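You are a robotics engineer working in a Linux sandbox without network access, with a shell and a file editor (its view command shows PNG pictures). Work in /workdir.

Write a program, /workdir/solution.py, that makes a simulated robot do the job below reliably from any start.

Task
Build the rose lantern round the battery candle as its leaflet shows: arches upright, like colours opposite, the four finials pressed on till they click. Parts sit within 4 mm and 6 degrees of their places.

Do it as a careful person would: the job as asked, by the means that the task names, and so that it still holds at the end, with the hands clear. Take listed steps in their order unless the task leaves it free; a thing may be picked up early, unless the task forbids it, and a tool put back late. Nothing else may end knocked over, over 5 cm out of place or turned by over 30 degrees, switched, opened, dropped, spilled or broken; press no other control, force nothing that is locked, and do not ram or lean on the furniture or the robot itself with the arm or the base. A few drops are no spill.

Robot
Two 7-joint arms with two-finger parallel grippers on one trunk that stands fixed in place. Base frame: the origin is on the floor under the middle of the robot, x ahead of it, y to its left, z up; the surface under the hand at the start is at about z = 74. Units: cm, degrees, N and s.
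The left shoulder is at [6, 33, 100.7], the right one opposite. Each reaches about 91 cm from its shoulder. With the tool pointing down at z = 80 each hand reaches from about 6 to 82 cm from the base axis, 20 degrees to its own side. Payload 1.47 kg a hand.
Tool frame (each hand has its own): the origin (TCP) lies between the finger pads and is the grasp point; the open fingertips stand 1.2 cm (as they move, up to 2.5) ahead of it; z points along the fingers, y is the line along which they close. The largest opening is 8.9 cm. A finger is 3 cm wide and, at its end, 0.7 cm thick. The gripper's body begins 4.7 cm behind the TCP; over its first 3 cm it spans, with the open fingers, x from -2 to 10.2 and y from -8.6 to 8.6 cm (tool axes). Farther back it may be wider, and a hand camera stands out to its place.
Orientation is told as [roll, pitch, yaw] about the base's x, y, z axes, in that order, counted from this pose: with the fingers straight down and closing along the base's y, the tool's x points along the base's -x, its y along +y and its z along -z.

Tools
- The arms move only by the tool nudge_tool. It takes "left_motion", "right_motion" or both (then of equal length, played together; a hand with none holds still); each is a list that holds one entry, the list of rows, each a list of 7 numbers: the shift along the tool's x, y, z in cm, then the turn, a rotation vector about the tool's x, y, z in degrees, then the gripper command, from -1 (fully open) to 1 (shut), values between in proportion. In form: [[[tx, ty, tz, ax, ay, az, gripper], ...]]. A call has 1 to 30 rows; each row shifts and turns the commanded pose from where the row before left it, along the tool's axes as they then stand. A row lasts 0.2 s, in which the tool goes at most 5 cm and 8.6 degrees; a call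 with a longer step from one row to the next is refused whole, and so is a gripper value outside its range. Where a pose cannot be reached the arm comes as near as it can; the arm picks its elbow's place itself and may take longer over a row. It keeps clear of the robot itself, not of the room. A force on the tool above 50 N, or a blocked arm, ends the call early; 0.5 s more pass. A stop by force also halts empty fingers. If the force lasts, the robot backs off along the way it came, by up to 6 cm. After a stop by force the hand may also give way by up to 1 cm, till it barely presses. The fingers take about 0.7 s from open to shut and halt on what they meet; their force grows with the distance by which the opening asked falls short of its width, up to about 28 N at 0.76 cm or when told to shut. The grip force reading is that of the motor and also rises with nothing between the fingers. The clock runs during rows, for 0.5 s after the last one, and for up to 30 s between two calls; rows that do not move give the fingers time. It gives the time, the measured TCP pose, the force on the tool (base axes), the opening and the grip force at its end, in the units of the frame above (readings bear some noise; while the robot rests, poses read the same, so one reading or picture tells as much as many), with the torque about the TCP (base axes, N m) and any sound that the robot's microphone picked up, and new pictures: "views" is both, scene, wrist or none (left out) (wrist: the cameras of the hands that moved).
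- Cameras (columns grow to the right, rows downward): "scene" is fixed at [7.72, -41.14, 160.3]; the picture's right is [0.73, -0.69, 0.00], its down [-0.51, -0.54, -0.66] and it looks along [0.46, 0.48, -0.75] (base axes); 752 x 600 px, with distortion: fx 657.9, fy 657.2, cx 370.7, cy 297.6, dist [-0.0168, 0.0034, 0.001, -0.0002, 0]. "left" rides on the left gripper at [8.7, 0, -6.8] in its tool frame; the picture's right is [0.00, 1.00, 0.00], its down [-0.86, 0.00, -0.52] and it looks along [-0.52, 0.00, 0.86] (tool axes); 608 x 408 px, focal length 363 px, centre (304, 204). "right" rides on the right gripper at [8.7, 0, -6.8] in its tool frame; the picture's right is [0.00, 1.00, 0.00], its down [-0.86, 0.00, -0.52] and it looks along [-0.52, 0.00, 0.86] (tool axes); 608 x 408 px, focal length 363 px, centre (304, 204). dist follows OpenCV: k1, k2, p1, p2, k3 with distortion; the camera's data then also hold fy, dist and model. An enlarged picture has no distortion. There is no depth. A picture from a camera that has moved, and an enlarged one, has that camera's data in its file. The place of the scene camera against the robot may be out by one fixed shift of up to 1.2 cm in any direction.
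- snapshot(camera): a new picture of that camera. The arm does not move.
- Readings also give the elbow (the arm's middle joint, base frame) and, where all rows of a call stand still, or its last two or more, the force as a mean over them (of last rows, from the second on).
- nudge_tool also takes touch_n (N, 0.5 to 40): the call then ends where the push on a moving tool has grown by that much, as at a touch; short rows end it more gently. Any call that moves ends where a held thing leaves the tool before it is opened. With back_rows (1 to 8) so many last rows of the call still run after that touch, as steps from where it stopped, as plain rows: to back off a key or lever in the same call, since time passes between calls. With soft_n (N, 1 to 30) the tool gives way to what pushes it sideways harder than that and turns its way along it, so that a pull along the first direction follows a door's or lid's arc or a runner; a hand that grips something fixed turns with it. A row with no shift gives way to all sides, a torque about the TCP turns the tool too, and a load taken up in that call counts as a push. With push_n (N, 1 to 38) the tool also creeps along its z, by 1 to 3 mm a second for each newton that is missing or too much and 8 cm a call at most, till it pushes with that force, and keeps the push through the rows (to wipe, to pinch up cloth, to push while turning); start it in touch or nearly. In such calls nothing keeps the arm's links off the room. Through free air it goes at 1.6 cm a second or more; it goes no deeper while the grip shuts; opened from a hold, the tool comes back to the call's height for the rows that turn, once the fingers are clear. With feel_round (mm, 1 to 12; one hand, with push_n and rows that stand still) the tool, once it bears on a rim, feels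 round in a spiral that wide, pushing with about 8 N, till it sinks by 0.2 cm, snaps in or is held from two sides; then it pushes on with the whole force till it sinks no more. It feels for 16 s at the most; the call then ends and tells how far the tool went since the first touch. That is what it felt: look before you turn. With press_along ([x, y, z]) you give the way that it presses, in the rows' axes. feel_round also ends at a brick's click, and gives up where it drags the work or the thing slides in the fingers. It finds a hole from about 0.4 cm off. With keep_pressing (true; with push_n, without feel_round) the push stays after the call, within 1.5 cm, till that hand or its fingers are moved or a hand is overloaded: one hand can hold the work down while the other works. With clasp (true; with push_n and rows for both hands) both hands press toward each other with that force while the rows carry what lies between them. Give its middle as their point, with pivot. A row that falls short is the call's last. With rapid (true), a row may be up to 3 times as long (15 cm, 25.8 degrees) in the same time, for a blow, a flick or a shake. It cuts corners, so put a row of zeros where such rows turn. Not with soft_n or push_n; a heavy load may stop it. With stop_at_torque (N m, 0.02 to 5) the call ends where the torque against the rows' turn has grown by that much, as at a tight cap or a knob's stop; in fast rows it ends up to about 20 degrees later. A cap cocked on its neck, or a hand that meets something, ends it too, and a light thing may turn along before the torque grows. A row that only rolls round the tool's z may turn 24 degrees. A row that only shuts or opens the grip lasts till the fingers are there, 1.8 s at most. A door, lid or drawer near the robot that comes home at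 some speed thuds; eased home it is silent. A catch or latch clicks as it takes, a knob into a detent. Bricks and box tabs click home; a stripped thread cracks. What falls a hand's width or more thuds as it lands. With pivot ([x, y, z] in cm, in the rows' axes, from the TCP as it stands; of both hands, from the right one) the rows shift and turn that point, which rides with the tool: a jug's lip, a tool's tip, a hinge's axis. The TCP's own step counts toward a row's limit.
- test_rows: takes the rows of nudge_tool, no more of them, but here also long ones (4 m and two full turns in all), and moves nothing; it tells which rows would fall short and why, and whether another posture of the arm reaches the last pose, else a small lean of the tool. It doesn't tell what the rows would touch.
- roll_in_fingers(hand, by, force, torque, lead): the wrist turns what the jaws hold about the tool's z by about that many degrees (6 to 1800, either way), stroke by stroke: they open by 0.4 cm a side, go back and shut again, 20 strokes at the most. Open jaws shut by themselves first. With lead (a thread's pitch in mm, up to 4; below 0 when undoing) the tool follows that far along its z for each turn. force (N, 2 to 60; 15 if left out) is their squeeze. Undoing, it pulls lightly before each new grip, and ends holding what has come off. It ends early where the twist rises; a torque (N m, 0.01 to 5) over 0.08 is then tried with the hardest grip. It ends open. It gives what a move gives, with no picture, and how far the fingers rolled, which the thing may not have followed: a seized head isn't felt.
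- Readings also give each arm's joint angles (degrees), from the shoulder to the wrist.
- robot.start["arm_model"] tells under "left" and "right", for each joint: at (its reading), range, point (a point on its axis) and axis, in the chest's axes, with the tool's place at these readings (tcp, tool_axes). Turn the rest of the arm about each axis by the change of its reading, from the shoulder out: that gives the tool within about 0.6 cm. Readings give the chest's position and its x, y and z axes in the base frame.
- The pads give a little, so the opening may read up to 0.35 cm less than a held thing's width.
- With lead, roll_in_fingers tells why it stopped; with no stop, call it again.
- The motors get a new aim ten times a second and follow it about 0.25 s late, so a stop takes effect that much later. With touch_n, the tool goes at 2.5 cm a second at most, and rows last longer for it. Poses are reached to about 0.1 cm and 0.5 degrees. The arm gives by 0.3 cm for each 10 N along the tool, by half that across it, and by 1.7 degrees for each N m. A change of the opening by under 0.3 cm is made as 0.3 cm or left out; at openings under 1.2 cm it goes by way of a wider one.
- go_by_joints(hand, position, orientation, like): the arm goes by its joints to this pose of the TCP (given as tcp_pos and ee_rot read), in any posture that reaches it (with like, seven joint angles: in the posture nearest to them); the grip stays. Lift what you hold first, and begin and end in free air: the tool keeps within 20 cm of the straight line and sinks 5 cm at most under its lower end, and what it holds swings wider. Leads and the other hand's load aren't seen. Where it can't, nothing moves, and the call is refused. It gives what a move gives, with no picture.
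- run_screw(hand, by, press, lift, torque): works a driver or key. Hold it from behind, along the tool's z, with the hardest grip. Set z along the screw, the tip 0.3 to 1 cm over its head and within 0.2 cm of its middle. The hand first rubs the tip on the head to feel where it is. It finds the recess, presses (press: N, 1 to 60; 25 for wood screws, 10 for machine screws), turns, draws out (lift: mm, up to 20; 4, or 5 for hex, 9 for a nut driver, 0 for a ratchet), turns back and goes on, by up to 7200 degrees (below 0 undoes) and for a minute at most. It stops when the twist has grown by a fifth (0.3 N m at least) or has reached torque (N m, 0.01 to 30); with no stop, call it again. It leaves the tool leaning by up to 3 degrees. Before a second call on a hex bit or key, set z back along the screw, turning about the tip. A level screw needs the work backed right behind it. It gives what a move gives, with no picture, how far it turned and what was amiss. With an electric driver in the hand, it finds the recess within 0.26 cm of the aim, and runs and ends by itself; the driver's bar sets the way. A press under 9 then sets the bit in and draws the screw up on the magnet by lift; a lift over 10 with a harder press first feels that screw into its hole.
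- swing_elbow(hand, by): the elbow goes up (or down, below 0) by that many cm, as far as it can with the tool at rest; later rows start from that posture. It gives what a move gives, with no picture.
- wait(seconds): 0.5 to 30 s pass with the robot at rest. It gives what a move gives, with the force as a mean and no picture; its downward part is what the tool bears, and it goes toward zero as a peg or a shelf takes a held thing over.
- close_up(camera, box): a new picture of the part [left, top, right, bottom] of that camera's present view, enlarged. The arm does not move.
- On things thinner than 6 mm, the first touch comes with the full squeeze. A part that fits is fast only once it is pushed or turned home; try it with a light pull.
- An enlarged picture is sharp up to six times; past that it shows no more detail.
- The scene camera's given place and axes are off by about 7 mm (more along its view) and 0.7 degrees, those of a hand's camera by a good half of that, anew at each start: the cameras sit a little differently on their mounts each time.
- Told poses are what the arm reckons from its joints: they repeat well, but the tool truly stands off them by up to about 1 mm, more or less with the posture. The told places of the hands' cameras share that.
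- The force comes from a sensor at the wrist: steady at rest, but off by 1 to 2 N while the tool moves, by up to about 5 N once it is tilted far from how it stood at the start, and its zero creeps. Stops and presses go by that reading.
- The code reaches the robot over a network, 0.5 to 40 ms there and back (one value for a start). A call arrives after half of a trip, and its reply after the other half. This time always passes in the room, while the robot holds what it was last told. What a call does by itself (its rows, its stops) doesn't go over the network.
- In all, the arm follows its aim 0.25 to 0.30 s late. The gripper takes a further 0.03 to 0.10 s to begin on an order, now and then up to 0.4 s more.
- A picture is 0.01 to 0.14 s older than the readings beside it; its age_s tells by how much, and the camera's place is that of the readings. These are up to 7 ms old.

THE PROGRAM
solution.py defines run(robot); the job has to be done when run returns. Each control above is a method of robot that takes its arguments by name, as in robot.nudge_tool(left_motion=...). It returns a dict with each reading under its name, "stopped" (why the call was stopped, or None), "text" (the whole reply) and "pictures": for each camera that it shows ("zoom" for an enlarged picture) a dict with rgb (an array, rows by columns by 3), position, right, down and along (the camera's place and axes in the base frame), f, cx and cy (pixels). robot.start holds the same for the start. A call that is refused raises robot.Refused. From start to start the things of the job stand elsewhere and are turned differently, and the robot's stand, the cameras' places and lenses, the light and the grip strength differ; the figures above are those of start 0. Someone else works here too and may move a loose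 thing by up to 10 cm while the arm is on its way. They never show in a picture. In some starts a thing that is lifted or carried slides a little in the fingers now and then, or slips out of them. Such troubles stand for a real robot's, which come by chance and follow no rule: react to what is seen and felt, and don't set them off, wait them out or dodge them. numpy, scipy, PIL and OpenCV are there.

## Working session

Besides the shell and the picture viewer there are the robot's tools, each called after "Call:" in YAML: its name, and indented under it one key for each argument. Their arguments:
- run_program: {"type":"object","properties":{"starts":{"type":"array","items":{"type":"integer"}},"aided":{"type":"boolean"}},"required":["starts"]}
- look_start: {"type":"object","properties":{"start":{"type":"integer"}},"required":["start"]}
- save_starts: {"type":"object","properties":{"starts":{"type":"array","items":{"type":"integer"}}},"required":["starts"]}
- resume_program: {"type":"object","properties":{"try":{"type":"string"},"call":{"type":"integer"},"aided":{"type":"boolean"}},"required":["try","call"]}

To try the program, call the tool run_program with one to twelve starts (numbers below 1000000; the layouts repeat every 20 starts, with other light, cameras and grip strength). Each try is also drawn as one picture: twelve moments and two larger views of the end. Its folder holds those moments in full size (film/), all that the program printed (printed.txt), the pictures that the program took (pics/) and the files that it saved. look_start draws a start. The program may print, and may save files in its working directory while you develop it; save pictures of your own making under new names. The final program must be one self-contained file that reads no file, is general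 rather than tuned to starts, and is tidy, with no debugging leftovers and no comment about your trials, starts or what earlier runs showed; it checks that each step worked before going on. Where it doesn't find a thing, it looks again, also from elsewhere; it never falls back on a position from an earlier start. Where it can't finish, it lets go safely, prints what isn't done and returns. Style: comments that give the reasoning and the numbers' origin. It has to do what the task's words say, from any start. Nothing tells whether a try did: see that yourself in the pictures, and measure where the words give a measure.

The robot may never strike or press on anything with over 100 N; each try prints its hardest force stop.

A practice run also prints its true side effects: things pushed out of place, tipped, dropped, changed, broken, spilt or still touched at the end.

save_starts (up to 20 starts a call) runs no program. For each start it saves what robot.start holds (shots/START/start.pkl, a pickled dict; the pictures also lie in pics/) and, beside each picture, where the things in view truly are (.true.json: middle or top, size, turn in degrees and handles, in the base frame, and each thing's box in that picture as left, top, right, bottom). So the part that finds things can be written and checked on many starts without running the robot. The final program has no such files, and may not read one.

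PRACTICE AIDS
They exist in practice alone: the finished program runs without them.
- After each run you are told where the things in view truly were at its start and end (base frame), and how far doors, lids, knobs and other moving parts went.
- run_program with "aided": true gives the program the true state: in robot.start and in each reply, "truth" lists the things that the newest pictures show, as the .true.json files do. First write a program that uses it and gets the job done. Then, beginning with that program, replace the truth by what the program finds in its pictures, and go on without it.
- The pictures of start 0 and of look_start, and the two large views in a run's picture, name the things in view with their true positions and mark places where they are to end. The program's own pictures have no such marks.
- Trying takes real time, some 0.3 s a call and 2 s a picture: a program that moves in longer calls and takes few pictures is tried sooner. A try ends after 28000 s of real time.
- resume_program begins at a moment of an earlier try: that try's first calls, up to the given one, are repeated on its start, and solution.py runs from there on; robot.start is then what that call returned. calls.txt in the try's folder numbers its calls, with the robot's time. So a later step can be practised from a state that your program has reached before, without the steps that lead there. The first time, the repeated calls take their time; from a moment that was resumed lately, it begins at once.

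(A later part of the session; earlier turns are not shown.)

```bash
cd /workdir && cat src/f_cell.py
```

```text
# ---------------------------------------------------------------- what stands where

KIT = {CANDLE: 1, POST: 4, RED: 2, GREEN: 2, CROWN: 1, FINIAL: 4}
TABLE_BOX = (Pose([60, 0, TABLE - 10.6]), np.array([42, 120, 10.0]))    # 6 mm low: fingertips work close to it
SHELF_BOX = (Pose([100, 0, 140]), np.array([22, 120, 20.0]))


class Cell:
    """The robot and what it knows of the table."""

    def __init__(self, robot):
        self.robot, self.reply = robot, robot.start
        self.hands = []
        self.hands += [Hand(self, "left"), Hand(self, "right")]
        self.scenery, self.floors, self.rails, self.bare = UNSEEN, [], [], None
        self.plinth, self.rack_at = None, None
        self.loose, self.mounted = [], {}    # mounted: each part's place in the plinth's frame

    def note(self, reply):
        self.reply = reply
        return reply

    def lantern(self):
        return [self.plinth, *self.mounted] if self.plinth else []

    def standing(self):
        return self.lantern() + self.loose

    def obstacles(self, but=None):
        return [TABLE_BOX, SHELF_BOX, *self.scenery, *self.rails * (but is None or but.shape is not CROWN),
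                *(box for part in self.standing() if part is not but for box in part.boxes())]

    def floor_at(self, p):
        spot = np.r_[p[:2], TABLE + 0.2, 0][None]
        return TABLE + max([2 * box[1][2] for box in self.floors if clearance(spot, [box]) < 0], default=0)

    def put_lantern(self, pose):
        self.plinth.pose = upright(np.r_[pose.p[:2], TABLE + PLINTH_HIGH], pose.yaw)
        for part, slot in self.mounted.items():
            part.pose = self.plinth.pose @ slot

    def lantern_freedom(self, rise=0.08):
        """The lantern stands level on the table; it only seems to rise and lean by what an arm is off its reading."""
        self.put_lantern(self.plinth.pose)
        return Freedom(self.lantern(), [0.2, 0.2, rise], [0.15, 0.15, 1.0])

    def begin(self):
        """Both hands go up, back from the leaflet, and into the posture that the plans assume."""
        for hand in self.hands:
            hand.go(hand.aim.at_height(max(hand.aim.p[2], 104)), 3)
            hand.go(Pose([min(hand.aim.p[0], 40), hand.aim.p[1], 106], hand.aim.R), 3)
        for hand in sorted(self.hands, key=lambda hand: -abs(hand.aim.p[1])):
            hand.rest()

    def look_round(self, round_):
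        """Three pictures from each empty hand, 40 cm over the table; from other places in each round."""
        views, (dx, dy) = [], [(0, 0), (2, 5), (-2, -6), (3, -3)][round_ % 4]
        strip = GROUND[(np.abs(GROUND[..., 0] - 38) < 6) & (np.abs(GROUND[..., 1]) < 30)][::7] + TABLE * Z
        for hand in self.hands:
            if hand.load:
                continue
            hand.other.rest()
            hand.grip(FULL_OPEN)
            own = []
            for x, y, yaw, tilt in ((51, 3, -25, 33), (58, 25, 0, 40), (46, 29, 0, 27)):
                hand.travel(Pose([x + dx, (y + dy) * hand.sign, 104], tool_axes(180 + yaw * hand.sign, tilt)))
                own.append(hand.look())
            # The strip along the table's near edge is mostly bare: its colour tells the camera's cast and gain.
            table = [sample(view.rgb, view.pixels(strip)[None])[0][view.shows(strip)] for view in own]
            hand.balance = np.array([135, 150, 150]) / np.median(np.vstack(table), 0)
            views += own
        keep_to_table(views)
        return views

    def calibrate(self, hand):
        """Finds how the camera sits on its mount: only the right answer shows the plinth in one place from all sides."""
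        hand.other.rest()
        self.put_lantern(self.plinth.pose)
        p, views = self.plinth.pose.p, []
        outward = heading(p - hand.arm.shoulder)
        for yaw, tilt, away in ((0, 35, 17), (75, 12, 12), (115, 25, 19), (-115, 25, 19), (-75, 12, 12), (0, 5, 11)):
            # Nearest to the wished view among those in reach and clear of things; the plinth shows between the fingers.
            choices = [(more + 2 * far, Pose(p - (away + far) * R[:, 2] - 2 * R[:, 0], R))
                       for more in (0, 10, 20, 30) for far in (0, 3, 6, 10)
                       for R in [tool_axes(outward + 180 + yaw * (1 - more / 50), tilt + more * (tilt < 30))]]
            tools = [tool for _, tool in choices]
            cost = effort(hand, tools, hand.balls() + [0, 0, 0, 1.5], 0, self.obstacles()) + [c / 10 for c, _ in choices]
            with contextlib.suppress(NoWay):
                hand.travel_to_best(tools, cost)
                views.append(hand.look(self.plinth.corners()))
        if len(views) < 3:
            raise NoWay(f"the {hand.side} hand can't get round the plinth")
        poses = []
        for view in views:    # each on its own first, since the mount may be out by more than the edges' spacing
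            part = Part(PLINTH, self.plinth.pose)
            if fit([view], [Freedom([part], [0.6, 0.6, 0.2], [0.4, 0.4, 2])], self.loose, reach=1.5)[part] < 0.5:
                raise Trouble("the plinth isn't where it was")
            poses.append(part.pose)
        # In each view, mount and plinth together must account for the offset seen.
        A = np.vstack([np.hstack([view.camera.R, -np.eye(3, 2)]) for view in views])
        b = np.concatenate([self.plinth.pose.p - pose.p for pose in poses])
        x = np.linalg.solve(A.T @ A + np.diag([0.02] * 3 + [0.001] * 2), A.T @ b)
        hand.mount[:3] += x[:3]
        self.plinth.pose = upright(self.plinth.pose.p + np.r_[x[3:], 0], poses[0].yaw)
        share = fit(views, [self.lantern_freedom(0.01)], self.loose, reach=0.3, calibrate=True)[self.plinth]
        if share < 0.7:
            raise Trouble(f"the {hand.side} camera's views of the plinth don't agree")
        hand.calibrated = True

    def verified(self, views, parts, shift, swing):
        """Fits parts that move as one in the three views that show them best; gives the first one's share."""
        corners = parts[0].corners()
        best = sorted(views, key=lambda v: flat_distance(v.camera.p, corners.mean(0)) / 60 - v.shows(corners).mean())[:3]
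        for view in best:
            view.slack[:] = 0
        others = [part for part in self.standing() if part.shape is not parts[0].shape or part in self.mounted]
        above = (TABLE + RACK_TOP) * (parts[0].shape in RACKED and stands(parts[0].pose))
        freedom = Freedom(parts, shift, swing, above=above)
        return fit(best, [freedom], others, reach=1.2, slack=0.08)[freedom]

    def find_plinth(self, views):
        """By the plinth's top or, once that is covered, by the crown's; what is mounted tells which way round."""
        crown = [slot for part, slot in self.mounted.items() if part.shape is CROWN]
        top = TABLE + PLINTH_HIGH
        poses = find_squares(views, top + crown[0].p[2] + CROWN_THICK, 6, True) if crown \
            else find_squares(views, top, 6.5, None if self.mounted else False)
        before, best = self.plinth, (0.4, None)
        self.plinth = None
        for pose in poses[:3]:
            for turned in alike(PLINTH, pose.at_height(top)) if self.mounted else [pose]:
                parts = [Part(PLINTH, turned)] + [Part(part.shape, turned @ slot) for part, slot in self.mounted.items()]
                share = self.verified(views, parts, [0.5, 0.5, 0.05], [0.1, 0.1, 3])
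                if before:
                    share += 0.03 * np.cos(np.radians(turned.yaw - before.pose.yaw))
                best = max(best, (share, parts[0].pose), key=lambda entry: entry[0])
        self.plinth = before
        if best[1] is None:
            raise Trouble("the plinth isn't to be seen")
        self.plinth = before or Part(PLINTH, None)
        self.put_lantern(best[1])

    def missing(self, shape):
        used = [*self.mounted, *(hand.load for hand in self.hands if hand.load)]
        return KIT[shape] - sum(part.shape is shape for part in used)

    def find_loose(self, views):
        """Of each kind, the likeliest parts that aren't yet mounted or held."""
        finders = {POST: (find_posts, [0.7, 0.7, 12], 0.55),
                   RED: (lambda views: find_panels(views, "red"), [2, 0.5, 3], 0.45),
                   GREEN: (lambda views: find_panels(views, "green"), [2, 0.5, 3], 0.45),
                   CROWN: (lambda views: [pose.moved(-CROWN_THICK * Z) for pose in
                                          find_squares(views, TABLE + RAIL_TOP + CROWN_THICK, 6, True)], [0.5, 0.5, 3], 0.55),
                   CANDLE: (find_candles, [0.3, 0.3, 1], 0.55)}
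        self.loose = []
        for shape, (finder, swing, least) in finders.items():
            found = []
            for pose in finder(views) if self.missing(shape) else ():
                if self.in_the_open(pose.p, shape):
                    part = Part(shape, pose)
                    found.append((self.verified(views, [part], [0.4, 0.4, 0.15], swing), part))
            found.sort(key=lambda entry: -entry[0])
            self.loose += [part for share, part in found[:self.missing(shape)] if share > least]
            if shape is GREEN:
                racked = [part.pose.p for part in self.loose]
                self.rack_at = np.mean(racked, 0) if racked else self.rack_at
                self.scenery, self.floors = find_scenery(views, self.rack_at)
        for part in self.loose:    # the two rails under the crown, whichever way they run
            if part.shape is CROWN and self.floor_at(part.pose.p) == TABLE + TRAY_FLOOR:
                self.rails = [(part.pose.at_height(TABLE), np.array([*half, RAIL_TOP])) for half in ((3.3, 6.4), (6.4, 3.3))]
        flames = [part.pose.p for part in self.standing() if part.shape is CANDLE]
        spots = [pose.p for pose in find_finials(views)
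                 if self.in_the_open(pose.p, FINIAL) and all(flat_distance(pose.p, p) > 2 for p in flames)]
        self.loose += [Part(FINIAL, upright(np.r_[p[:2], self.floor_at(p)])) for p in spots[:self.missing(FINIAL)]]

    def in_the_open(self, p, shape):
        """Not a mounted part, nor a picture on the leaflet or the rose on the shirt."""
        if self.mounted and np.abs(self.plinth.pose.inverse().at(p)[:2]).max() < 6.5:
            return False
        tall = [(pose, half) for pose, half in self.scenery if half[2] > 3 and self.scenery is not UNSEEN]
        return all(clearance(np.r_[p[:2], z, 0][None], tall) > 0 for z in TABLE + np.arange(1, 26, 3))
```

```bash
cd /workdir && cat src/g_job.py
```

```text
# ---------------------------------------------------------------- the job

SHOULDER = POST_SHOULDER - SOCKET_DEEP    # the crown's seat, over the plinth's top
SIDES = [Pose(R @ (4.5 * Y), R) for R in (turn(Z, a) for a in (0, 90, 180, 270))]
PLACES = {CANDLE: [Pose(-RECESS_DEEP * Z)],
          POST: [Pose(corner - SOCKET_DEEP * Z) for corner in CORNERS],
          RED: SIDES,
          GREEN: SIDES,
          CROWN: [Pose(SHOULDER * Z)],
          FINIAL: [Pose(corner + (SHOULDER + CROWN_THICK) * Z) for corner in CORNERS]}
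PIN = POST_LONG - POST_SHOULDER
# How far over its seat a part meets the opening that it has to find.
MOUTH = {CANDLE: RECESS_DEEP, POST: SOCKET_DEEP, RED: SHOULDER, GREEN: SHOULDER, CROWN: PIN, FINIAL: PIN - CROWN_THICK}


def opposite(pairs):
    """Whether, of these (part, place), the panels of one colour and only those face each other."""
    panels = [(part.shape, slot.p) for part, slot in pairs if part.shape in PANELS]
    return all((a is b) == (flat_distance(p, -q) < 1) for (a, p), (b, q) in itertools.combinations(panels, 2))


class Builder(Cell):
    """Takes the parts and sets them in."""
    meant = None    # the place chosen for the part in hand

    def open_places(self, shape):
        taken = [slot for part, slot in self.mounted.items() if PLACES[part.shape] is PLACES[shape]]
        return [slot for slot in PLACES[shape] if all(flat_distance(slot.p, other.p) > 1 for other in taken)]

    @staticmethod
    def hover(shape):
        return MOUTH[shape] + (PIN + 0.4 if shape in PANELS else 0.9)

    def ways(self, part, grips, targets, rise):
        """For each target, the easiest way to bring the part there: its cost, and (hand, part, pose, grip)."""
        poses, boxes, takes = alike(part.shape, part.pose), self.obstacles(part), []
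        for hand in self.hands:
            costs = np.array([effort(hand, [pose @ grip.pose for pose in poses], grip.balls, 5, boxes) + grip.cost
                              for grip in grips])
            takes += [(costs[i].min(), (hand, part, poses[costs[i].argmin()], grips[i]))
                      for i in costs.min(1).argsort()[:6] if np.isfinite(costs[i].min())]
        costs = np.array([np.full(len(targets), np.inf)] + [
            cost + effort(hand, [target @ grip.pose for target in targets], grip.balls, rise, boxes)
            for cost, (hand, _, _, grip) in takes])
        return costs.min(0), [takes[i - 1][1] if i else None for i in costs.argmin(0)]

    def choose(self, shape, parts):
        """Which part goes next, how and where to, so that those after it can reach their places too."""
        places = self.open_places(shape)
        targets = [self.plinth.pose @ seat for slot in places for seat in alike(shape, slot)]
        table = {}
        for part in parts:
            costs, how = self.ways(part, STANDING_GRIPS[shape], targets, self.hover(shape))
            for slot, seats in zip(places, np.arange(len(targets)).reshape(len(places), -1)):
                best = seats[costs[seats].argmin()]
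                table[part, slot] = min(costs[best], 100), how[best]
        plans = [list(zip(parts, order)) for order in itertools.permutations(places, len(parts))]
        plans = [plan for plan in plans if opposite([*plan, *self.mounted.items()])]
        plan = min(plans, key=lambda plan: sum(table[pair][0] for pair in plan))
        part, slot = min((pair for pair in plan if pair[0].shape is shape), key=lambda pair: table[pair][0])
        self.meant = slot
        return table[part, slot][1]

    def resting(self, part):
        """A part at rest stands or lies level on what is under it; only a panel leans, by 2 degrees, in its slot."""
        floor = self.floor_at(part.middle)
        if part.shape is CROWN and part.pose.p[2] > (floor + TABLE + RAIL_TOP) / 2:
            floor = TABLE + RAIL_TOP
        if not stands(part.pose):
            part.pose = lying(part.shape, upright(np.r_[part.middle[:2], floor], heading(part.pose.R[:, 2])))
            return Freedom([part], [0.3, 0.3, 0.03], [0.1, 0.4, 5], upright(part.middle, heading(part.pose.R[:, 2])))
        top = part.pose.at(2 * part.pose.inverse().at(part.middle))
        part.pose = upright(np.r_[top[:2], floor], part.pose.yaw)
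        yaw = 0.01 if part.shape in (CANDLE, FINIAL) else 5
        return Freedom([part], [0.3, 0.3, 0.03], [2 if part.shape in PANELS else 0.3, 0.3, yaw],
                       Pose(top, part.pose.R), (TABLE + RACK_TOP) * (part.shape in RACKED))

    def pick(self, hand, part, pose, grip):
        """Looks once more from just short of the part, takes it and lifts it (out of the rack's 1.4 cm slots)."""
        part.pose = pose
        hand.other.rest()
        hand.grip(grip.opening)
        back = max(finger_tip(grip.opening) - grip.pose.inverse().at(part.shape.corners())[:, 2].min() + 1.3, 4)
        for _ in range(3):
            before = part.pose @ grip.pose
            hand.travel(backed_off(before, back))
            share = fit([hand.look(part.corners())], [self.resting(part)], self.standing())[part]
            if share < 0.5:
                raise Trouble(f"the {part.name} isn't where it was seen")
            tool = part.pose @ grip.pose
            if np.linalg.norm(tool.p - before.p) < 0.5 and angle_of(tool.R.T @ before.R) < 6:
                break
        if hand.follow(between(hand.aim, backed_off(tool, back - 1), 0.4)
                       + between(backed_off(tool, back - 1), tool, 0.4), touch_n=7):
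            hand.go(backed_off(tool, back))
            hand.shunned.append((tool, 0.7))
            raise NoWay(f"the fingers met something on their way to the {part.name}")
        hand.grip(0)
        if not max(grip.width - 0.4, 0.08) < hand.opening < grip.width + 0.3:
            hand.grip(grip.opening)
            hand.go(backed_off(tool, back))
            raise Trouble(f"the fingers didn't get the {part.name}")
        self.loose.remove(part)
        hand.load, hand.hold, hand.held = part, grip.pose.inverse(), grip
        if hand.shift(2.6 * Z, 0.5, touch_n=12):
            raise Trouble(f"the {part.name} is caught on something")
        return hand

    @staticmethod
    def in_hand(hand, play):
        """The pads fix a part across them; along them it may have slid or turned."""
        hand.load.pose = hand.pose @ hand.hold
        roll = 1.0 if hand.load.shape in (CROWN, CANDLE, FINIAL) else 0.3
        along = 0.3 * play + 0.15 * (hand.load.shape in PANELS)    # a panel was only seen edge-on before the grip
        return Freedom([hand.load], [along, 0.04, 0.3 * play], [roll, 4 * play, 0.4], hand.pose @ Pose(Z))

    def observe(self, hand, points):
        """Brings the other hand's camera to where it sees the held part from the side."""
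        other, across, target = hand.other, hand.pose.R[:, 1], points.mean(0)
        best = 1.0 if hand.load.shape in RACKED else 0.7    # the fingers hide a small part from straight across
        tools, costs = [], []
        for bearing, slope, away in itertools.product(range(0, 360, 15), (38, 50, 60), (25, 32, 40)):
            R = tool_axes(bearing + 180, slope - 69)    # the target shows 10 degrees above the picture's middle
            eye = target + away * turn(Z, bearing) @ turn(Y, -slope) @ X
            facing = abs(turn(Z, bearing)[:, 0] @ across)
            if facing > 0.4:
                tools.append(Pose(eye - R @ CAMERA_AT, R))
                costs.append(4 * abs(best - facing) + slope / 30 + away / 15)
        cost = effort(other, tools, other.balls() + [0, 0, 0, 1.6], 1, self.obstacles()) + costs
        cost[other.gap_to_other(tools, other.arm.solve(tools)[0]) < 6] = np.inf
        with contextlib.suppress(NoWay):
            other.travel_to_best(tools, cost)
            return True
        return False

    def measure(self, hand, views):
        """Fits the held part and the lantern together. It counts as having slid only if that fits clearly better."""
        part, start, fits = hand.load, self.plinth.pose, []
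        for play in (0.2, 1):
            self.plinth.pose = start
            for view in views:
                view.slack[:] = 0
            lantern = self.lantern_freedom()
            shares = fit(views, [lantern, self.in_hand(hand, play)], self.loose, slack=[0.04, 0.15][:len(views)])
            fits.append((shares[lantern], shares[part], play, part.pose, self.plinth.pose))
            if shares[part] > 0.85:
                break
        built, held, _, pose, plinth = max(fits, key=lambda entry: entry[0] + entry[1] - 0.1 * entry[2])
        if built < 0.45:
            raise Trouble("the lantern isn't where it was seen")
        if held < 0.3:
            raise Trouble(f"the {part.name} can't be made out in the fingers")
        hand.hold, self.plinth.pose = hand.pose.inverse() @ pose, plinth

    def line_up(self, hand, seat, watched):
        """Measures the held part against the lantern in the same pictures and corrects, till they agree."""
        part, shape = hand.load, hand.load.shape
        mouth = np.vstack([CORNERS * 1.25, CORNERS * 1.25 + PIN * Z]) + (seat.p[2] + MOUTH[shape]) * Z
        for i in range(4):
            part.pose = hand.pose @ hand.hold
            points = np.vstack([part.corners(), self.plinth.pose.at(mouth)])
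            if watched and i == 0:
                watched = self.observe(hand, points)
            self.measure(hand, [h.look(points) for h in (hand, hand.other)[:1 + watched]])
            goal = self.plinth.pose @ seat @ hand.hold.inverse()
            over = goal.moved(self.hover(shape) * Z)
            if np.linalg.norm(over.p - hand.pose.p) < 0.3 and angle_of(over.R.T @ hand.pose.R) < 1:
                break
            hand.go(over, 0.5)
        return goal

    def lower(self, hand, goal, mouth):
        """Lowers the part till it touches, slowly where it may; gives its height over the seat."""
        hand.go(goal.moved((mouth + 0.5) * Z), 0.3)
        trace(hand, goal)
        for height, step in ((max(mouth - 0.5, 0.3), 0.07), (0.3, 0.3), (-0.6, 0.06)):
            if hand.go(goal.moved(height * Z), step, touch_n=7):
                break
        trace(hand, goal)
        return hand.pose.p[2] - goal.p[2]

    def release(self, hand):
        part, grip = hand.load, hand.held
        part.pose, hand.load = hand.pose @ hand.hold, None
        hand.grip(grip.opening)
        back = max(finger_tip(grip.opening) - hand.hold.at(part.shape.corners())[:, 2].min() + 1.3, 4)
        hand.go(backed_off(hand.aim, back), 1.0)
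        return part

    def press_top(self, hand, part):
        """Presses on a finial with the shut fingertips: its sides may be too smooth for the pads to drive it home."""
        tool = Pose(part.pose.at(FINIAL_LONG * Z) - finger_tip(0) * hand.aim.R[:, 2], hand.aim.R)
        hand.grip(0)
        hand.go(tool.moved(1.2 * Z), 0.5)
        clicked = hand.go(tool.moved(-0.5 * Z), 0.08, touch_n=5) and hand.press()
        hand.go(tool.moved(2 * Z), 0.5)
        return clicked

    def mount(self, hand):
        shape = hand.load.shape
        seats = [seat for slot in self.open_places(shape) for seat in alike(shape, slot)
                 if opposite([(hand.load, slot), *self.mounted.items()])]
        tools = [self.plinth.pose @ seat @ hand.hold.inverse() for seat in seats]
        cost = effort(hand, tools, hand.held.balls, self.hover(shape), self.obstacles()) \
            + [20 * (flat_distance(seat.p, self.meant.p) > 1) for seat in seats]
        hand.other.rest()
        seat = seats[hand.travel_to_best([tool.moved(self.hover(shape) * Z) for tool in tools], cost)]
        for attempt in range(3):
            goal = self.line_up(hand, seat, shape in (*PANELS, CROWN) or attempt > 0)
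            if self.lower(hand, goal, MOUTH[shape]) < (0.7 if shape is FINIAL else 0.3):
                break
            hand.go(goal.moved(self.hover(shape) * Z), 0.5)
        else:
            raise Trouble(f"the {hand.load.name} doesn't go in")
        clicked = shape is FINIAL and (0 if TOPTEST() else hand.press())
        part = hand.load
        self.mounted[part] = seat
        self.release(hand)
        lantern = self.lantern_freedom()
        if shape is FINIAL and not clicked:
            clicked = self.press_top(hand, part)
            hand.grip(FULL_OPEN)
        lantern.parts = [other for other in lantern.parts if other is not part]
        share = fit([hand.look(np.vstack([self.plinth.corners(), part.corners()]))],
                    [lantern, Freedom([part], [0.1, 0.1, 0.1], [1, 1, 1.5])], self.loose)[part]
        off = (self.plinth.pose @ seat).inverse() @ part.pose
        print('   mounted', part.name, 'share %.2f' % share, off.p.round(2), np.degrees(to_rotvec(off.R)).round(1), clicked)

    def free_spots(self):
        """Bare places on the table before the robot, the roomiest first, well apart."""
        room = ndimage.distance_transform_edt(self.bare > 0.6) * CELL
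        near = (np.abs(GROUND[..., 0] - 46) < 10) & (np.abs(GROUND[..., 1]) < 34) & (room > 3.5)
        spots = GROUND[near][::5] + TABLE * Z
        room = np.minimum(room[near][::5], clearance(np.c_[spots + Z, 0 * spots[:, :1]][:, None], self.obstacles()[2:]))
        room = np.minimum(room, 9) - flat_distance(spots, [46, 0, 0]) / 15
        chosen = []
        while len(chosen) < 6 and len(room) and room.max() > 2:
            chosen.append(spots[room.argmax()])
            room[flat_distance(spots, chosen[-1]) < 7] = 0
        return chosen

    def set_down(self, hand, targets, extra=0.0):
        """Puts the held part on the easiest of these places."""
        tools = [target @ hand.hold.inverse() for target in targets]
        cost = effort(hand, tools, hand.held.balls, 3, self.obstacles()) + extra
        goal = tools[hand.travel_to_best([tool.moved(3 * Z) for tool in tools], cost)]
        hand.go(goal.moved(0.8 * Z), 0.5)
        hand.go(goal.moved(-0.4 * Z), 0.06, touch_n=3)
        trace(hand, goal)
        self.loose.append(self.release(hand))

    def look_at(self, points):
        """A close picture of these points, by the hand that gets there more easily."""
        spot, away = points.mean(0), 5 + np.linalg.norm(points - points.mean(0), axis=1).max()
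        turns = list(itertools.product(range(0, 360, 30), (0, 15, 30, 45), (0, 7)))
        tools = [Pose(spot - (away + more) * R[:, 2] - 1.5 * R[:, 0], R)
                 for yaw, tilt, more in turns for R in [tool_axes(yaw, tilt)]]
        wish = np.array([abs(tilt - 20) / 30 + more / 5 for _, tilt, more in turns])
        wish += [5 * hidden(tool.at(CAMERA_AT), points, [box for part in self.lantern() for box in part.boxes()]).mean()
                 for tool in tools]
        costs = {hand: effort(hand, tools, hand_balls(FULL_OPEN) + [0, 0, 0, 1.5], 0, self.obstacles()) + wish
                 for hand in self.hands if not hand.load}
        hand = min(costs, key=lambda hand: costs[hand].min())
        hand.other.rest()
        hand.grip(FULL_OPEN)
        hand.travel_to_best(tools, costs[hand])
        return hand.look(points)

    def examine(self, part):
        """A close look at a finial, to see whether it stands or which way it lies."""
        spot = part.middle
        view = self.look_at(spot + circle(3))
        pose = finial_pose(view, spot, self.floor_at(spot))
        if pose is None:
            raise Trouble("a finial isn't where it was seen")
        part.pose = pose
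        if fit([view], [self.resting(part)], self.standing(), reach=0.3)[part] < 0.5:
            raise Trouble("a finial can't be made out")

    def push_clear(self, part):
        """With the shut fingers just over the tray's 0.8 cm wall, pushes a finial 3 cm toward where there is room."""
        around = [box for box in self.obstacles(part) if box is not TABLE_BOX]
        spot, options = np.r_[part.middle[:2], self.floor_at(part.middle)], []
        for way, tilt, side in itertools.product(circle(1), (0, 25), (-90, 90)):
            grip = low_grip(spot + 0.95 * Z - 2.5 * way, tilt, 0, heading(way) + side, spare=0)
            room = clearance(np.array([[[*(spot + Z + by * way), 1.2]] for by in (1.5, 3)]), around)
            options.append((grip.pose, 3.7 * way, grip.cost - 3 * np.minimum(room, 2).sum()))
        tools, pushes, wish = zip(*options)
        costs = {hand: wish + effort(hand, tools, grip.balls, 2, self.obstacles())
                 + effort(hand, [tool.moved(push) for tool, push in zip(tools, pushes)], grip.balls, 2,
                          self.obstacles(part)) for hand in self.hands}
        hand = min(costs, key=lambda hand: costs[hand].min())
        hand.other.rest()
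        hand.grip(0)
        best = hand.travel_to_best([tool.moved(2 * Z) for tool in tools], costs[hand])
        if not hand.go(tools[best], 0.3, touch_n=4):
            hand.shift(pushes[best], 0.3, touch_n=5)
        hand.shift(3 * Z)
        part.pose = part.pose.moved(0.8 * pushes[best])

    def stand_up(self, part):
        """Stands a lying finial on the table; first lays it down elsewhere if the hand can't get at it from its tip."""
        for _ in range(6):
            self.examine(part)
            if stands(part.pose):
                return
            targets, extra = [upright(p, yaw) for p in self.free_spots() for yaw in range(0, 360, 30)], 0.0
            costs, how = self.ways(part, RAISING_GRIPS[FINIAL], targets, 3)
            if costs.min() > 7:    # worth the cost of a second pair of grips
                laid, grip = [lying(FINIAL, target) for target in targets], RAISING_GRIPS[FINIAL][0]
                later = np.min([effort(hand, [pose @ grip.pose for pose in laid], grip.balls, 5, self.obstacles(part))
                                for hand in self.hands], 0)
                carrying, carry_how = self.ways(part, CARRYING_GRIPS[FINIAL], laid, 3)
                if (carrying + later).min() + 3 < costs.min():
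                    targets, extra, costs, how = laid, later, carrying + later, carry_how
            if np.isfinite(costs.min()):
                self.set_down(self.pick(*how[costs.argmin()]), targets, extra)
            else:
                self.push_clear(part)
        raise Trouble("a finial doesn't stay standing")

    def add(self, shape):
        hand = next((hand for hand in self.hands if hand.load), None)
        if not hand:
            parts = [part for part in self.loose if PLACES[part.shape] is PLACES[shape]]
            if not any(part.shape is shape for part in parts):
                raise Trouble(f"no {NAMES[shape]} is to be seen")
            if shape is FINIAL:
                parts = [min(parts, key=lambda part: part.pose.p[0])]
                self.stand_up(parts[0])
            how = self.choose(shape, parts)
            if not how:
                raise Trouble(f"no {NAMES[shape]} can be reached")
            hand = self.pick(*how)
        self.mount(hand)

    def get_clear(self):
        """Things may have moved: a hand that stands among them goes straight up as far as it can, then aside."""
        for hand in sorted(self.hands, key=lambda hand: hand.sign * hand.aim.p[1]):
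            poses = between(hand.aim, hand.aim.at_height(max(hand.aim.p[2], 102)), 0.5)
            poses = poses[:np.r_[hand.arm.solve(poses)[1], np.inf].argmax()]
            with contextlib.suppress(NoWay):
                hand.follow(poses * (hand.aim.p[2] < 100), touch_n=15)
        for hand in sorted(self.hands, key=lambda hand: -hand.sign * hand.aim.p[1]):
            hand.rest()

    def prepare(self, round_):
        if round_:
            self.get_clear()
        else:
            self.begin()
        views = self.look_round(round_)
        self.find_plinth(views)
        self.find_loose(views)
        for hand in self.hands:
            if not hand.calibrated:
                self.calibrate(hand)
                self.find_loose(views)
        self.bare = level_map(views, "teal", [TABLE])

    def to_do(self):
        return [shape for shape, count in KIT.items() for _ in range(count - sum(p.shape is shape for p in self.mounted))]

    def build(self):
        for round_ in range(5):
            try:
                self.prepare(round_)
                while self.to_do():
                    for left in (3, 2, 1, 0):
                        try:
                            self.add(self.to_do()[0])
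                            break
                        except NoWay:
                            if not left:
                                raise
                    for hand in self.hands:
                        hand.shunned = []
                for hand in self.hands:
                    hand.rest()
                return
            except Trouble as trouble:
                print(f"Looking again: {trouble}.")
        print("Not done:", ", ".join(NAMES[shape] for shape in self.to_do()))


TOPTEST = lambda c=itertools.count(): next(c) == 1


def run(robot):
    Builder(robot).build()
```

```bash
cd /workdir && cat dev/hook.py dev/mk.py dev/plan.py dev/st.py dev/lg.py dev/rep.py tmp/d5.py
```

```text
# ======== DEV ONLY ========
import pickle as _pk, traceback as _tb, base64 as _b64, zlib as _zl, time as _time
import sys
_N=[0]; _SUM=[]; _LOG=open('log.txt','w'); _print=print
def print(*a):
    _print(*a,file=_LOG); _LOG.flush(); t=' '.join(map(str,a))
    if t.startswith(('Looking','Not done','Traceback','cpu','Done')) or 0: _print('[%d] %s'%(_N[0],t[-900:]))
class _Rec:
    def __init__(s,r):
        s._r=r; s.start=dict(r.start); s.Refused=r.Refused
        if _STATE: s.start['arm_model']=_STATE['arm_model']; _N[0]=_STATE['call']
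    def __getattr__(s,n):
        def f(**kw):
            _N[0]+=1
            try: o=getattr(s._r,n)(**kw)
            except s._r.Refused as e:
                print('   [%d] REFUSED'%_N[0],n,e); raise
            if n=='test_rows' and 'every row' not in o['text']: print('   [%d] test:'%_N[0],o['text'][:400].split('(',1)[-1][:90].replace('\n',' | '))
            extra={a:b for a,b in o.items() if not a.startswith(('left_','right_','chest','time_s','text','pictures','truth','stopped','every row','left joints','right joints'))}
            if n not in('test_rows','snapshot','close_up') and (o['stopped'] or extra): print("   [%d]"%_N[0],n,(o["stopped"] or "").replace("the force on the tool changed by as much as was asked; the commanded pose now lies on the row's line, as far along as the tool got","TOUCH"),extra or "")
            return o
        return f
def trace(hand,goal):
    print('   [%d] at'%_N[0],(hand.pose.p-goal.p).round(2),'rot',np.degrees(to_rotvec(hand.pose.R@goal.R.T)).round(1),'F',hand.reading('ft_force'),'w',hand.opening)
_vi=View.__init__
def _vinit(s,*a):
    _vi(s,*a); s.n=_N[0]
View.__init__=_vinit
_fit=fit; _FITS=[]
def _pp(p): return (p.p.copy(),p.R.copy())
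def fit(views,freedoms,others=(),**kw):
    parts=[p for f in freedoms for p in f.parts]; before={p:p.pose for p in parts}
    rec=dict(n=_N[0],kw=kw,views=[dict(n=v.n,side=v.hand.side,mount=v.hand.mount.copy(),balance=v.hand.balance,slack=v.slack.copy(),hands=[(_pp(p),h) for p,h in v.hands]) for v in views],
        free=[dict(parts=[(p.name,_pp(p.pose)) for p in f.parts],frame=_pp(f.frame),sigma=f.sigma,above=f.above) for f in freedoms],others=[(p.name,_pp(p.pose)) for p in others if p not in parts])
    out=_fit(views,freedoms,others,**kw)
    if not _QUIET[0] or kw.get('calibrate'):
        _FITS.append(rec)
        print('   [%d] fit'%_N[0],' | '.join('%s %s %s %s'%(f.parts[0].name,'/'.join('%d'%(100*out[p]) for p in f.parts),f.moved[:3].round(2),np.degrees(f.moved[3:]).round(1)) for f in freedoms))
    return out
_QUIET=[0]
def _wrap(cls,name,quiet=False,before=None,after=None):
    f=getattr(cls,name)
    def g(s,*a,**k):
        if before: before(s,*a)
        _QUIET[0]+=quiet
        try: r=f(s,*a,**k)
        except Trouble as e:
            if not hasattr(e,'said'): e.said=1; print('   [%d] trouble in %s: %s'%(_N[0],name,e))
            raise
        finally: _QUIET[0]-=quiet
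        if after: after(s,r,*a)
        return r
    setattr(cls,name,g)
def _ps(p): return '%s(%.1f,%.1f,%.1f|%d)'%(p.name,*p.pose.p,p.pose.yaw)
def _save(s,*a):
    st=dict(call=_N[0],chest={k:s.robot.start[k] for k in('chest position','chest axes')},arm_model=s.robot.start['arm_model'],hands=[dict(aim=_pp(h.aim),asked=h.asked,mount=h.mount,balance=h.balance) for h in s.hands],scenery=[(_pp(p),h) for p,h in s.scenery],floors=[(_pp(p),h) for p,h in s.floors],rails=[(_pp(p),h) for p,h in s.rails],
      bare=(s.bare*255).astype(np.uint8),plinth=_pp(s.plinth.pose),rack_at=s.rack_at,loose=[(p.name,_pp(p.pose)) for p in s.loose],mounted=[(p.name,_pp(p.pose),_pp(t)) for p,t in s.mounted.items()])
    if not any(h.load for h in s.hands): _STATES[_N[0]]=_b64.b64encode(_zl.compress(_pk.dumps(st)))
    print('== [%d] t=%s add %s'%(_N[0],s.reply.get('time_s'),NAMES[a[0]]))
_STATES={}
def _restore(s):
    st=_STATE; by={v:k for k,v in NAMES.items()}
    for h,d in zip(s.hands,st['hands']): h.aim=Pose(*d['aim']); h.asked=d['asked']; h.mount=d['mount']; h.balance=d['balance']; h.calibrated=True
    s.scenery=[(Pose(*p),h) for p,h in st['scenery']]; s.floors=[(Pose(*p),h) for p,h in st['floors']]; s.rails=[(Pose(*p),h) for p,h in st['rails']]; s.bare=st['bare']/np.float32(255)
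    s.plinth=Part(PLINTH,Pose(*st['plinth'])); s.rack_at=st['rack_at']; s.loose=[Part(by[n],Pose(*p)) for n,p in st['loose']]
    s.mounted={Part(by[n],Pose(*p)):Pose(*t) for n,p,t in st['mounted']}
_wrap(Cell,'find_loose',True,after=lambda s,r,*a:print('   [%d] found'%_N[0],_ps(s.plinth),' '.join(_ps(p) for p in s.loose)))
_wrap(Cell,'find_plinth',True)
_wrap(Cell,'calibrate',True,after=lambda s,r,h:print('   mount',h.side,h.mount[:3].round(2),np.degrees(h.mount[3:]).round(2),s.plinth.pose.p.round(2)))
_wrap(Builder,'add',before=_save)
_wrap(Builder,'pick',before=lambda s,h,p,pose,g:print('   pick',h.side,_ps(p),'tool yaw %d tilt %d'%((pose@g.pose).yaw,np.degrees(np.arcsin((pose@g.pose).R[2,0])))))
_wrap(Builder,'mount')
def _post(h,r,g,*a):
    q=np.degrees(h.arm.solve([g])[0][0]); d=h.reading('joint angles')
    if np.abs(q-d).max()>25: print('   [%d] posture'%_N[0],h.side,g.p.round(),d.round(),'plan',q.round())
_wrap(Hand,'travel',after=_post)
_FAILS=[]
_trv=Hand.travel
def _travel(h,goal):
    try: return _trv(h,goal)
    except Dropped: raise
    except Trouble as e:
        print('   noway',h.side,h.aim.p.round(1),'->',goal.p.round(1),'yaw %d tilt %d'%(goal.yaw,np.degrees(np.arcsin(goal.R[2,0]))),h.reading('joint angles').round(),np.degrees(h.arm.solve([goal])[0][0]).round())
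        _FAILS.append(dict(n=_N[0],side=h.side,aim=_pp(h.aim),goal=_pp(goal),reply={k:v for k,v in h.cell.reply.items() if k!='pictures'},boxes=[(_pp(p),b) for p,b in h.cell.obstacles()],balls=h.balls(),start={k:v for k,v in h.robot.start.items() if k!='pictures'}))
        raise
Hand.travel=_travel
_STATE=None
#STATE
_prep=Builder.prepare
if _STATE: Builder.prepare=lambda s,r: _prep(s,r) if r else _restore(s)
_run=run
def run(robot):
    np.set_printoptions(suppress=True,linewidth=200)
    t0=_time.process_time()
    try: _run(_Rec(robot))
    except Exception: print(_tb.format_exc())
    finally:
        print('cpu %.0f s'%(_time.process_time()-t0))
        with open('rec.pkl','wb') as f: _pk.dump(dict(fits=_FITS,states=_STATES,fails=_FAILS),f)
"""mk.py [final | RUN CALL]: builds solution.py"""
import sys,glob,pickle
s=''.join(open(f).read() for f in sorted(glob.glob('/workdir/src/[a-g]_*.py')))
if sys.argv[1:]!=['final']:
    h=open('/workdir/dev/hook.py').read()
    if len(sys.argv)>2:
        st=pickle.load(open('/workdir/runs/%s/rec.pkl'%sys.argv[1],'rb'))['states'][int(sys.argv[2])]
        h=h.replace('#STATE','_STATE=_pk.loads(_zl.decompress(_b64.b64decode(%r)))'%st)
    s+=h
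open('/workdir/solution.py','w').write(s); compile(s,'s','exec')
"""plan.py K...: runs the job's planning on layouts with ideal perception and motion"""
import sys,pickle,time,glob
sys.path.insert(0,'/workdir/dev')
from data import *
import off
exec(''.join(open(f).read() for f in sorted(glob.glob('/workdir/src/[a-g]_*.py'))))
np.set_printoptions(suppress=True,linewidth=200)
V=0
class Rob:
    class Refused(Exception): pass
    def __init__(s,k):
        s.start=pickle.load(open('/workdir/shots/%d/start.pkl'%k,'rb')); s.state={a:b for a,b in s.start.items() if a!='pictures'}; s.state['stopped']=None; s.n=0
    def put(s,side,pose,q):
        s.state[side+'_tcp_pos']=pose.p; s.state[side+'_ee_rot']=Rotation.from_matrix(pose.R@DOWN).as_euler('xyz',degrees=True); s.state[side+'_joint angles']=np.degrees(q); return s.state
    def go_by_joints(s,hand,position,like,orientation):
        s.n+=1; return s.put(hand,Pose(position,Rotation.from_euler('xyz',orientation,degrees=True).as_matrix()@DOWN),np.radians(like))
LOG=[]
def follow(h,poses,**o):
    q,st=h.arm.solve(poses)
    if not np.isfinite(st).all() and h.cell.scenery is not UNSEEN: LOG.append('UNREACH %s %s'%(h.side,poses[-1].p.round()))
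    h.robot.n+=1; h.cell.note(h.robot.put(h.side,poses[-1],q[-1])); h.aim=poses[-1]; return False
def grip(h,w):
    h.asked=w; h.robot.state[h.side+'_gripper_width']=w if w else h.cell.want; h.cell.note(h.robot.state)
Hand.follow=follow; Hand.grip=grip; Hand.look=lambda h,*a:type('V',(),dict(slack=np.zeros(6),camera=h.pose@Pose(CAMERA_AT,CAMERA_AXES),hand=h))()
class One(dict):
    def __missing__(s,k): return 1.0
fit=lambda *a,**k:One()
trace=lambda *a:None
_pr=print
print=lambda *a: LOG.append(' '.join(map(str,a))) if not str(a[0]).startswith('   ') else None
_pick=Builder.pick
def pick(s,hand,part,pose,g,**k):
    s.want=g.width; t=pose@g.pose; LOG.append('%s:%s%d'%(part.name[:4],hand.side[0],round(np.degrees(np.arcsin(t.R[2,0]))))); LOG[-1]+='S'*len(k); return _pick(s,hand,part,pose,g,**k)
Builder.pick=pick
def lower(s,h,goal,m): h.go(goal); LOG[-1]+='(%.1f)'%h.arm.solve([goal])[1][0]; return 0
Builder.lower=lower; Hand.press=lambda *a:True; TOPTEST=lambda:0
_pc=Builder.push_clear
def pc(s,p): LOG.append('PUSH'); _pc(s,p)
Builder.push_clear=pc
_obs=Builder.observe
def obs(s,h,p):
    r=_obs(s,h,p)
    if not r: LOG.append('NOWATCH')
    return r
Builder.observe=obs
_tr=Hand.travel
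def tr(h,g):
    try: _tr(h,g)
    except NoWay: LOG.append('noway[%s %s>%s y%d]'%(h.side[0],h.aim.p.round().astype(int),g.p.round().astype(int),g.yaw)); raise
Hand.travel=tr
def setup(k,seed=0):
    rng=np.random.default_rng(k+100*seed); job=Builder(Rob(k)); T=truth(k); views=off.sviews(k); off.keep_to_table(views)
    by={'grooved post':POST,'red window panel':RED,'green window panel':GREEN,'lantern crown':CROWN,'battery candle':CANDLE,'finial':FINIAL}
    loose=[]
    for t in T:
        c=np.array(t['centre'])
        if 'plinth' in t['name']: pl=Part(PLINTH,upright([*c[:2],76.4],t['yaw']))
        elif t['name'] in by:
            sh=by[t['name']]; z=t['foot_top_z'][0]
            pose=upright([*c[:2],z],t['yaw']) if t['tilt']<45 else lying(sh,upright([*c[:2],74.4 if c[2]>75 else 74],rng.uniform(0,360)))
            loose.append(Part(sh,pose))
    rack=np.mean([p.pose.p for p in loose if p.shape in RACKED],0)
    sc,fl=off.find_scenery(views,rack); cv=lambda L:[(Pose(p.p,p.R),h) for p,h in L]
    bare=off.level_map(views,'teal',[TABLE]); first=[1]
    def look_round(r):
        for h in job.hands:
            if not h.load: h.other.rest(); h.grip(FULL_OPEN); h.travel(Pose([46,29*h.sign,104],tool_axes(180,27)))
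    def find_plinth(v): job.plinth=job.plinth or pl
    def find_loose(v):
        if first: job.loose=loose; first.clear()
        job.scenery,job.floors=cv(sc),cv(fl)
    job.look_round,job.find_plinth,job.find_loose=look_round,find_plinth,find_loose
    globals()['level_map']=lambda *a:bare
    globals()['finial_pose']=lambda v,spot,fl:min((p for p in job.loose if p.shape is FINIAL),key=lambda p:flat_distance(p.middle,spot)).pose
    return job,loose
if __name__=='__main__':
    for k in map(int,sys.argv[1:]):
        LOG.clear(); t=time.time(); job,loose=setup(k%20,k//20)
        for sh in KIT:
            n=sum(p.shape is sh for p in loose)
            if n!=KIT[sh]: LOG.append('(%d %s)'%(n,NAMES[sh])); 
        keep=dict(KIT); KIT.update({sh:sum(p.shape is sh for p in loose) for sh in KIT})
        job.build(); KIT.update(keep); _pr(k,'%ds %d legs'%(time.time()-t,job.robot.n),' '.join(LOG),flush=True)
"""loads a saved state of a run into the planning harness"""
import sys; sys.path.insert(0,'/workdir/dev')
import plan; from plan import *
import zlib,base64
P=plan._pr
def state(run,call):
    rec=pickle.load(open('/workdir/runs/%s/rec.pkl'%run,'rb')); st=pickle.loads(zlib.decompress(base64.b64decode(rec['states'][call])))
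    r=Rob(0); r.start['arm_model']=st['arm_model']; r.start.update(st.get('chest',{})); s=Builder(r); by={v:k for k,v in NAMES.items()}
    for h,d in zip(s.hands,st['hands']): h.aim=Pose(*d['aim']); h.calibrated=True; h.follow([h.aim]); h.grip(d['asked'])
    s.scenery=[(Pose(*p),h) for p,h in st['scenery']]; s.floors=[(Pose(*p),h) for p,h in st['floors']]; s.rails=[(Pose(*p),h) for p,h in st['rails']]; s.bare=st['bare']/np.float32(255)
    s.plinth=Part(PLINTH,Pose(*st['plinth'])); s.rack_at=st['rack_at']; s.loose=[Part(by[n],Pose(*p)) for n,p in st['loose']]
    s.mounted={Part(by[n],Pose(*p)):Pose(*t) for n,p,t in st['mounted']}
    return s
def why(hand,tools,balls,rise,boxes):
    poses = tools + [backed_off(tool, 4.5) for tool in tools] + [tool.moved(rise * Z) for tool in tools]
    q, strain = hand.arm.solve(poses)
    g=np.array([clearance(carried(balls, poses), [b]) for b in boxes]); ga=clearance(hand.arm.balls(q), boxes) - 1
    n=len(tools)
    return ' | '.join('%4.1f J4 %3d gap %5.2f b%d arm %4.1f'%x for x in zip(strain.reshape(3,n).max(0), np.degrees(q[:,3]).reshape(3,n).min(0), g.min(0).reshape(3,n).min(0), g.reshape(len(boxes),3,n).min(1).argmin(0), ga.reshape(3,n).min(0)))
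"""lg.py RUN [from [to]]: compact log"""
import sys,glob,re
f=glob.glob('/workdir/runs/%s/log.txt'%sys.argv[1])[0]; a=int(sys.argv[2]) if len(sys.argv)>2 else 0; b=int(sys.argv[3]) if len(sys.argv)>3 else 1e9; n=0
for l in open(f):
    m=re.search(r'\[(\d+)\]',l[:12]); n=int(m[1]) if m else n
    if a<=n<=b and 'TOUCH' not in l:
        l=re.sub(r' +',' ',l.strip()).replace('[ ','[').replace(' ]',']').replace('-0. ','0 ').replace('-0.]','0]').replace('0. ','0 ').replace('0.]','0]')
        l=re.sub(r'(?<![\d])0\.(\d)',r'.\1',l); print(l[:230])
"""rep.py RUN n [n...]: replays recorded fits with the present code and draws them -> tmp/a.png"""
from off import *
import pickle
BY={v:k for k,v in NAMES.items()}
def load(run):
    run=glob.glob('/workdir/runs/%s*'%run)[0]
    rec=pickle.load(open(run+'/rec.pkl','rb'))
    calls=[l.split() for l in open(run+'/calls.txt') if l[0].isdigit()]
    ns=[int(c[0]) for c in calls if c[3] in('snapshot','close_up')]
    files=sorted(f for f in glob.glob(run+'/pics/*.png') if not f.split('/')[-1].startswith('000_'))
    files.sort(key=lambda f:int(f.split('/')[-1].split('_')[0]))
    rec['files']=dict(zip(ns[::-1],files[::-1])); return rec
def setup(rec,r):
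    hands={}; views=[]
    for v in r['views']:
        h=hands.setdefault(v['side'],FH(v['side'])); h.mount=v['mount'].copy(); h.balance=v['balance']
        w=mkview(pic(rec['files'][v['n']]),h); w.hands=[(Pose(*p),s) for p,s in v['hands']]; w.slack=v['slack'].copy(); views.append(w)
    fr=[]
    for f in r['free']:
        F=Freedom([Part(BY[n],Pose(*p)) for n,p in f['parts']],[1,1,1],[1,1,1],Pose(*f['frame'])); F.sigma=f['sigma'].copy(); F.above=f.get('above',0); fr.append(F)
    return views,fr,[Part(BY[n],Pose(*p)) for n,p in r['others']]
def replay(rec,r,scale=1,say=True):
    views,fr,others=setup(rec,r); out=fit(views,fr,others,**r['kw'])
    if say: print('[%d]'%r['n'],' | '.join('%s %s %s %s'%(f.parts[0].name,'/'.join('%d'%(100*out[p]) for p in f.parts),f.moved[:3].round(2),np.degrees(f.moved[3:]).round(1)) for f in fr))
    return [draw(v,[p for p in out if isinstance(p,Part)],others,scale) for v in views]
if __name__=='__main__':
    np.set_printoptions(suppress=True)
    rec=load(sys.argv[1]); a=sys.argv[2:]; scale=1
    if a and a[0].startswith('x'): scale=float(a.pop(0)[1:])
    ims=[im for r in rec['fits'] if str(r['n']) in a or not a for im in replay(rec,r,scale)]
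    h,w=np.max([i.shape[:2] for i in ims],0); ims=[np.pad(i,((0,h-i.shape[0]),(0,w-i.shape[1]),(0,0))) for i in ims]
    sheet(ims,min(len(ims),2 if len(ims)<5 or scale>1 else 3))
import sys; sys.path.insert(0,'dev')
from st import *
job=state('022_start30',141)
P([h.arm.shoulder.round(1) for h in job.hands])
for part in [p for p in job.loose if p.shape in PANELS]:
    t=[job.plinth.pose@s for slot in SIDES for s in alike(RED,slot)]
    c,how=job.ways(part,STANDING_GRIPS[RED],t,job.hover(RED)); P(part.name,part.pose.p.round(1),c.reshape(4,2).min(1).round(1))
    for h in job.hands:
        if h.side=='left' and part.pose.p[0]>73 or h.side=='right' and part.pose.p[0]<67:
          for g in STANDING_GRIPS[RED]: P('   ',h.side,round(np.degrees(np.arcsin(g.pose.R[2,0]))),why(h,[q@g.pose for q in alike(RED,part.pose)],g.balls,5,job.obstacles(part)))
P([(job.plinth.pose@s).p.round() for s in SIDES])
for k in range(20):
    r=Rob(k); P(k,[Linkage(r.start,s).shoulder.round(1).tolist() for s in('left','right')],end=' ')
L=job.hands[0].arm
for j4 in range(0,70,8):
    q=np.radians([[0,40,0,j4,0,70,0]]); pts=L.forward(q)[2][0]; P(j4,np.linalg.norm(pts[4]-pts[1]).round(2),np.linalg.norm(pts[5]-pts[1]).round(2))
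P(L.forward(q)[2][0].round(1),L.forward(q)[0].round(1))
```

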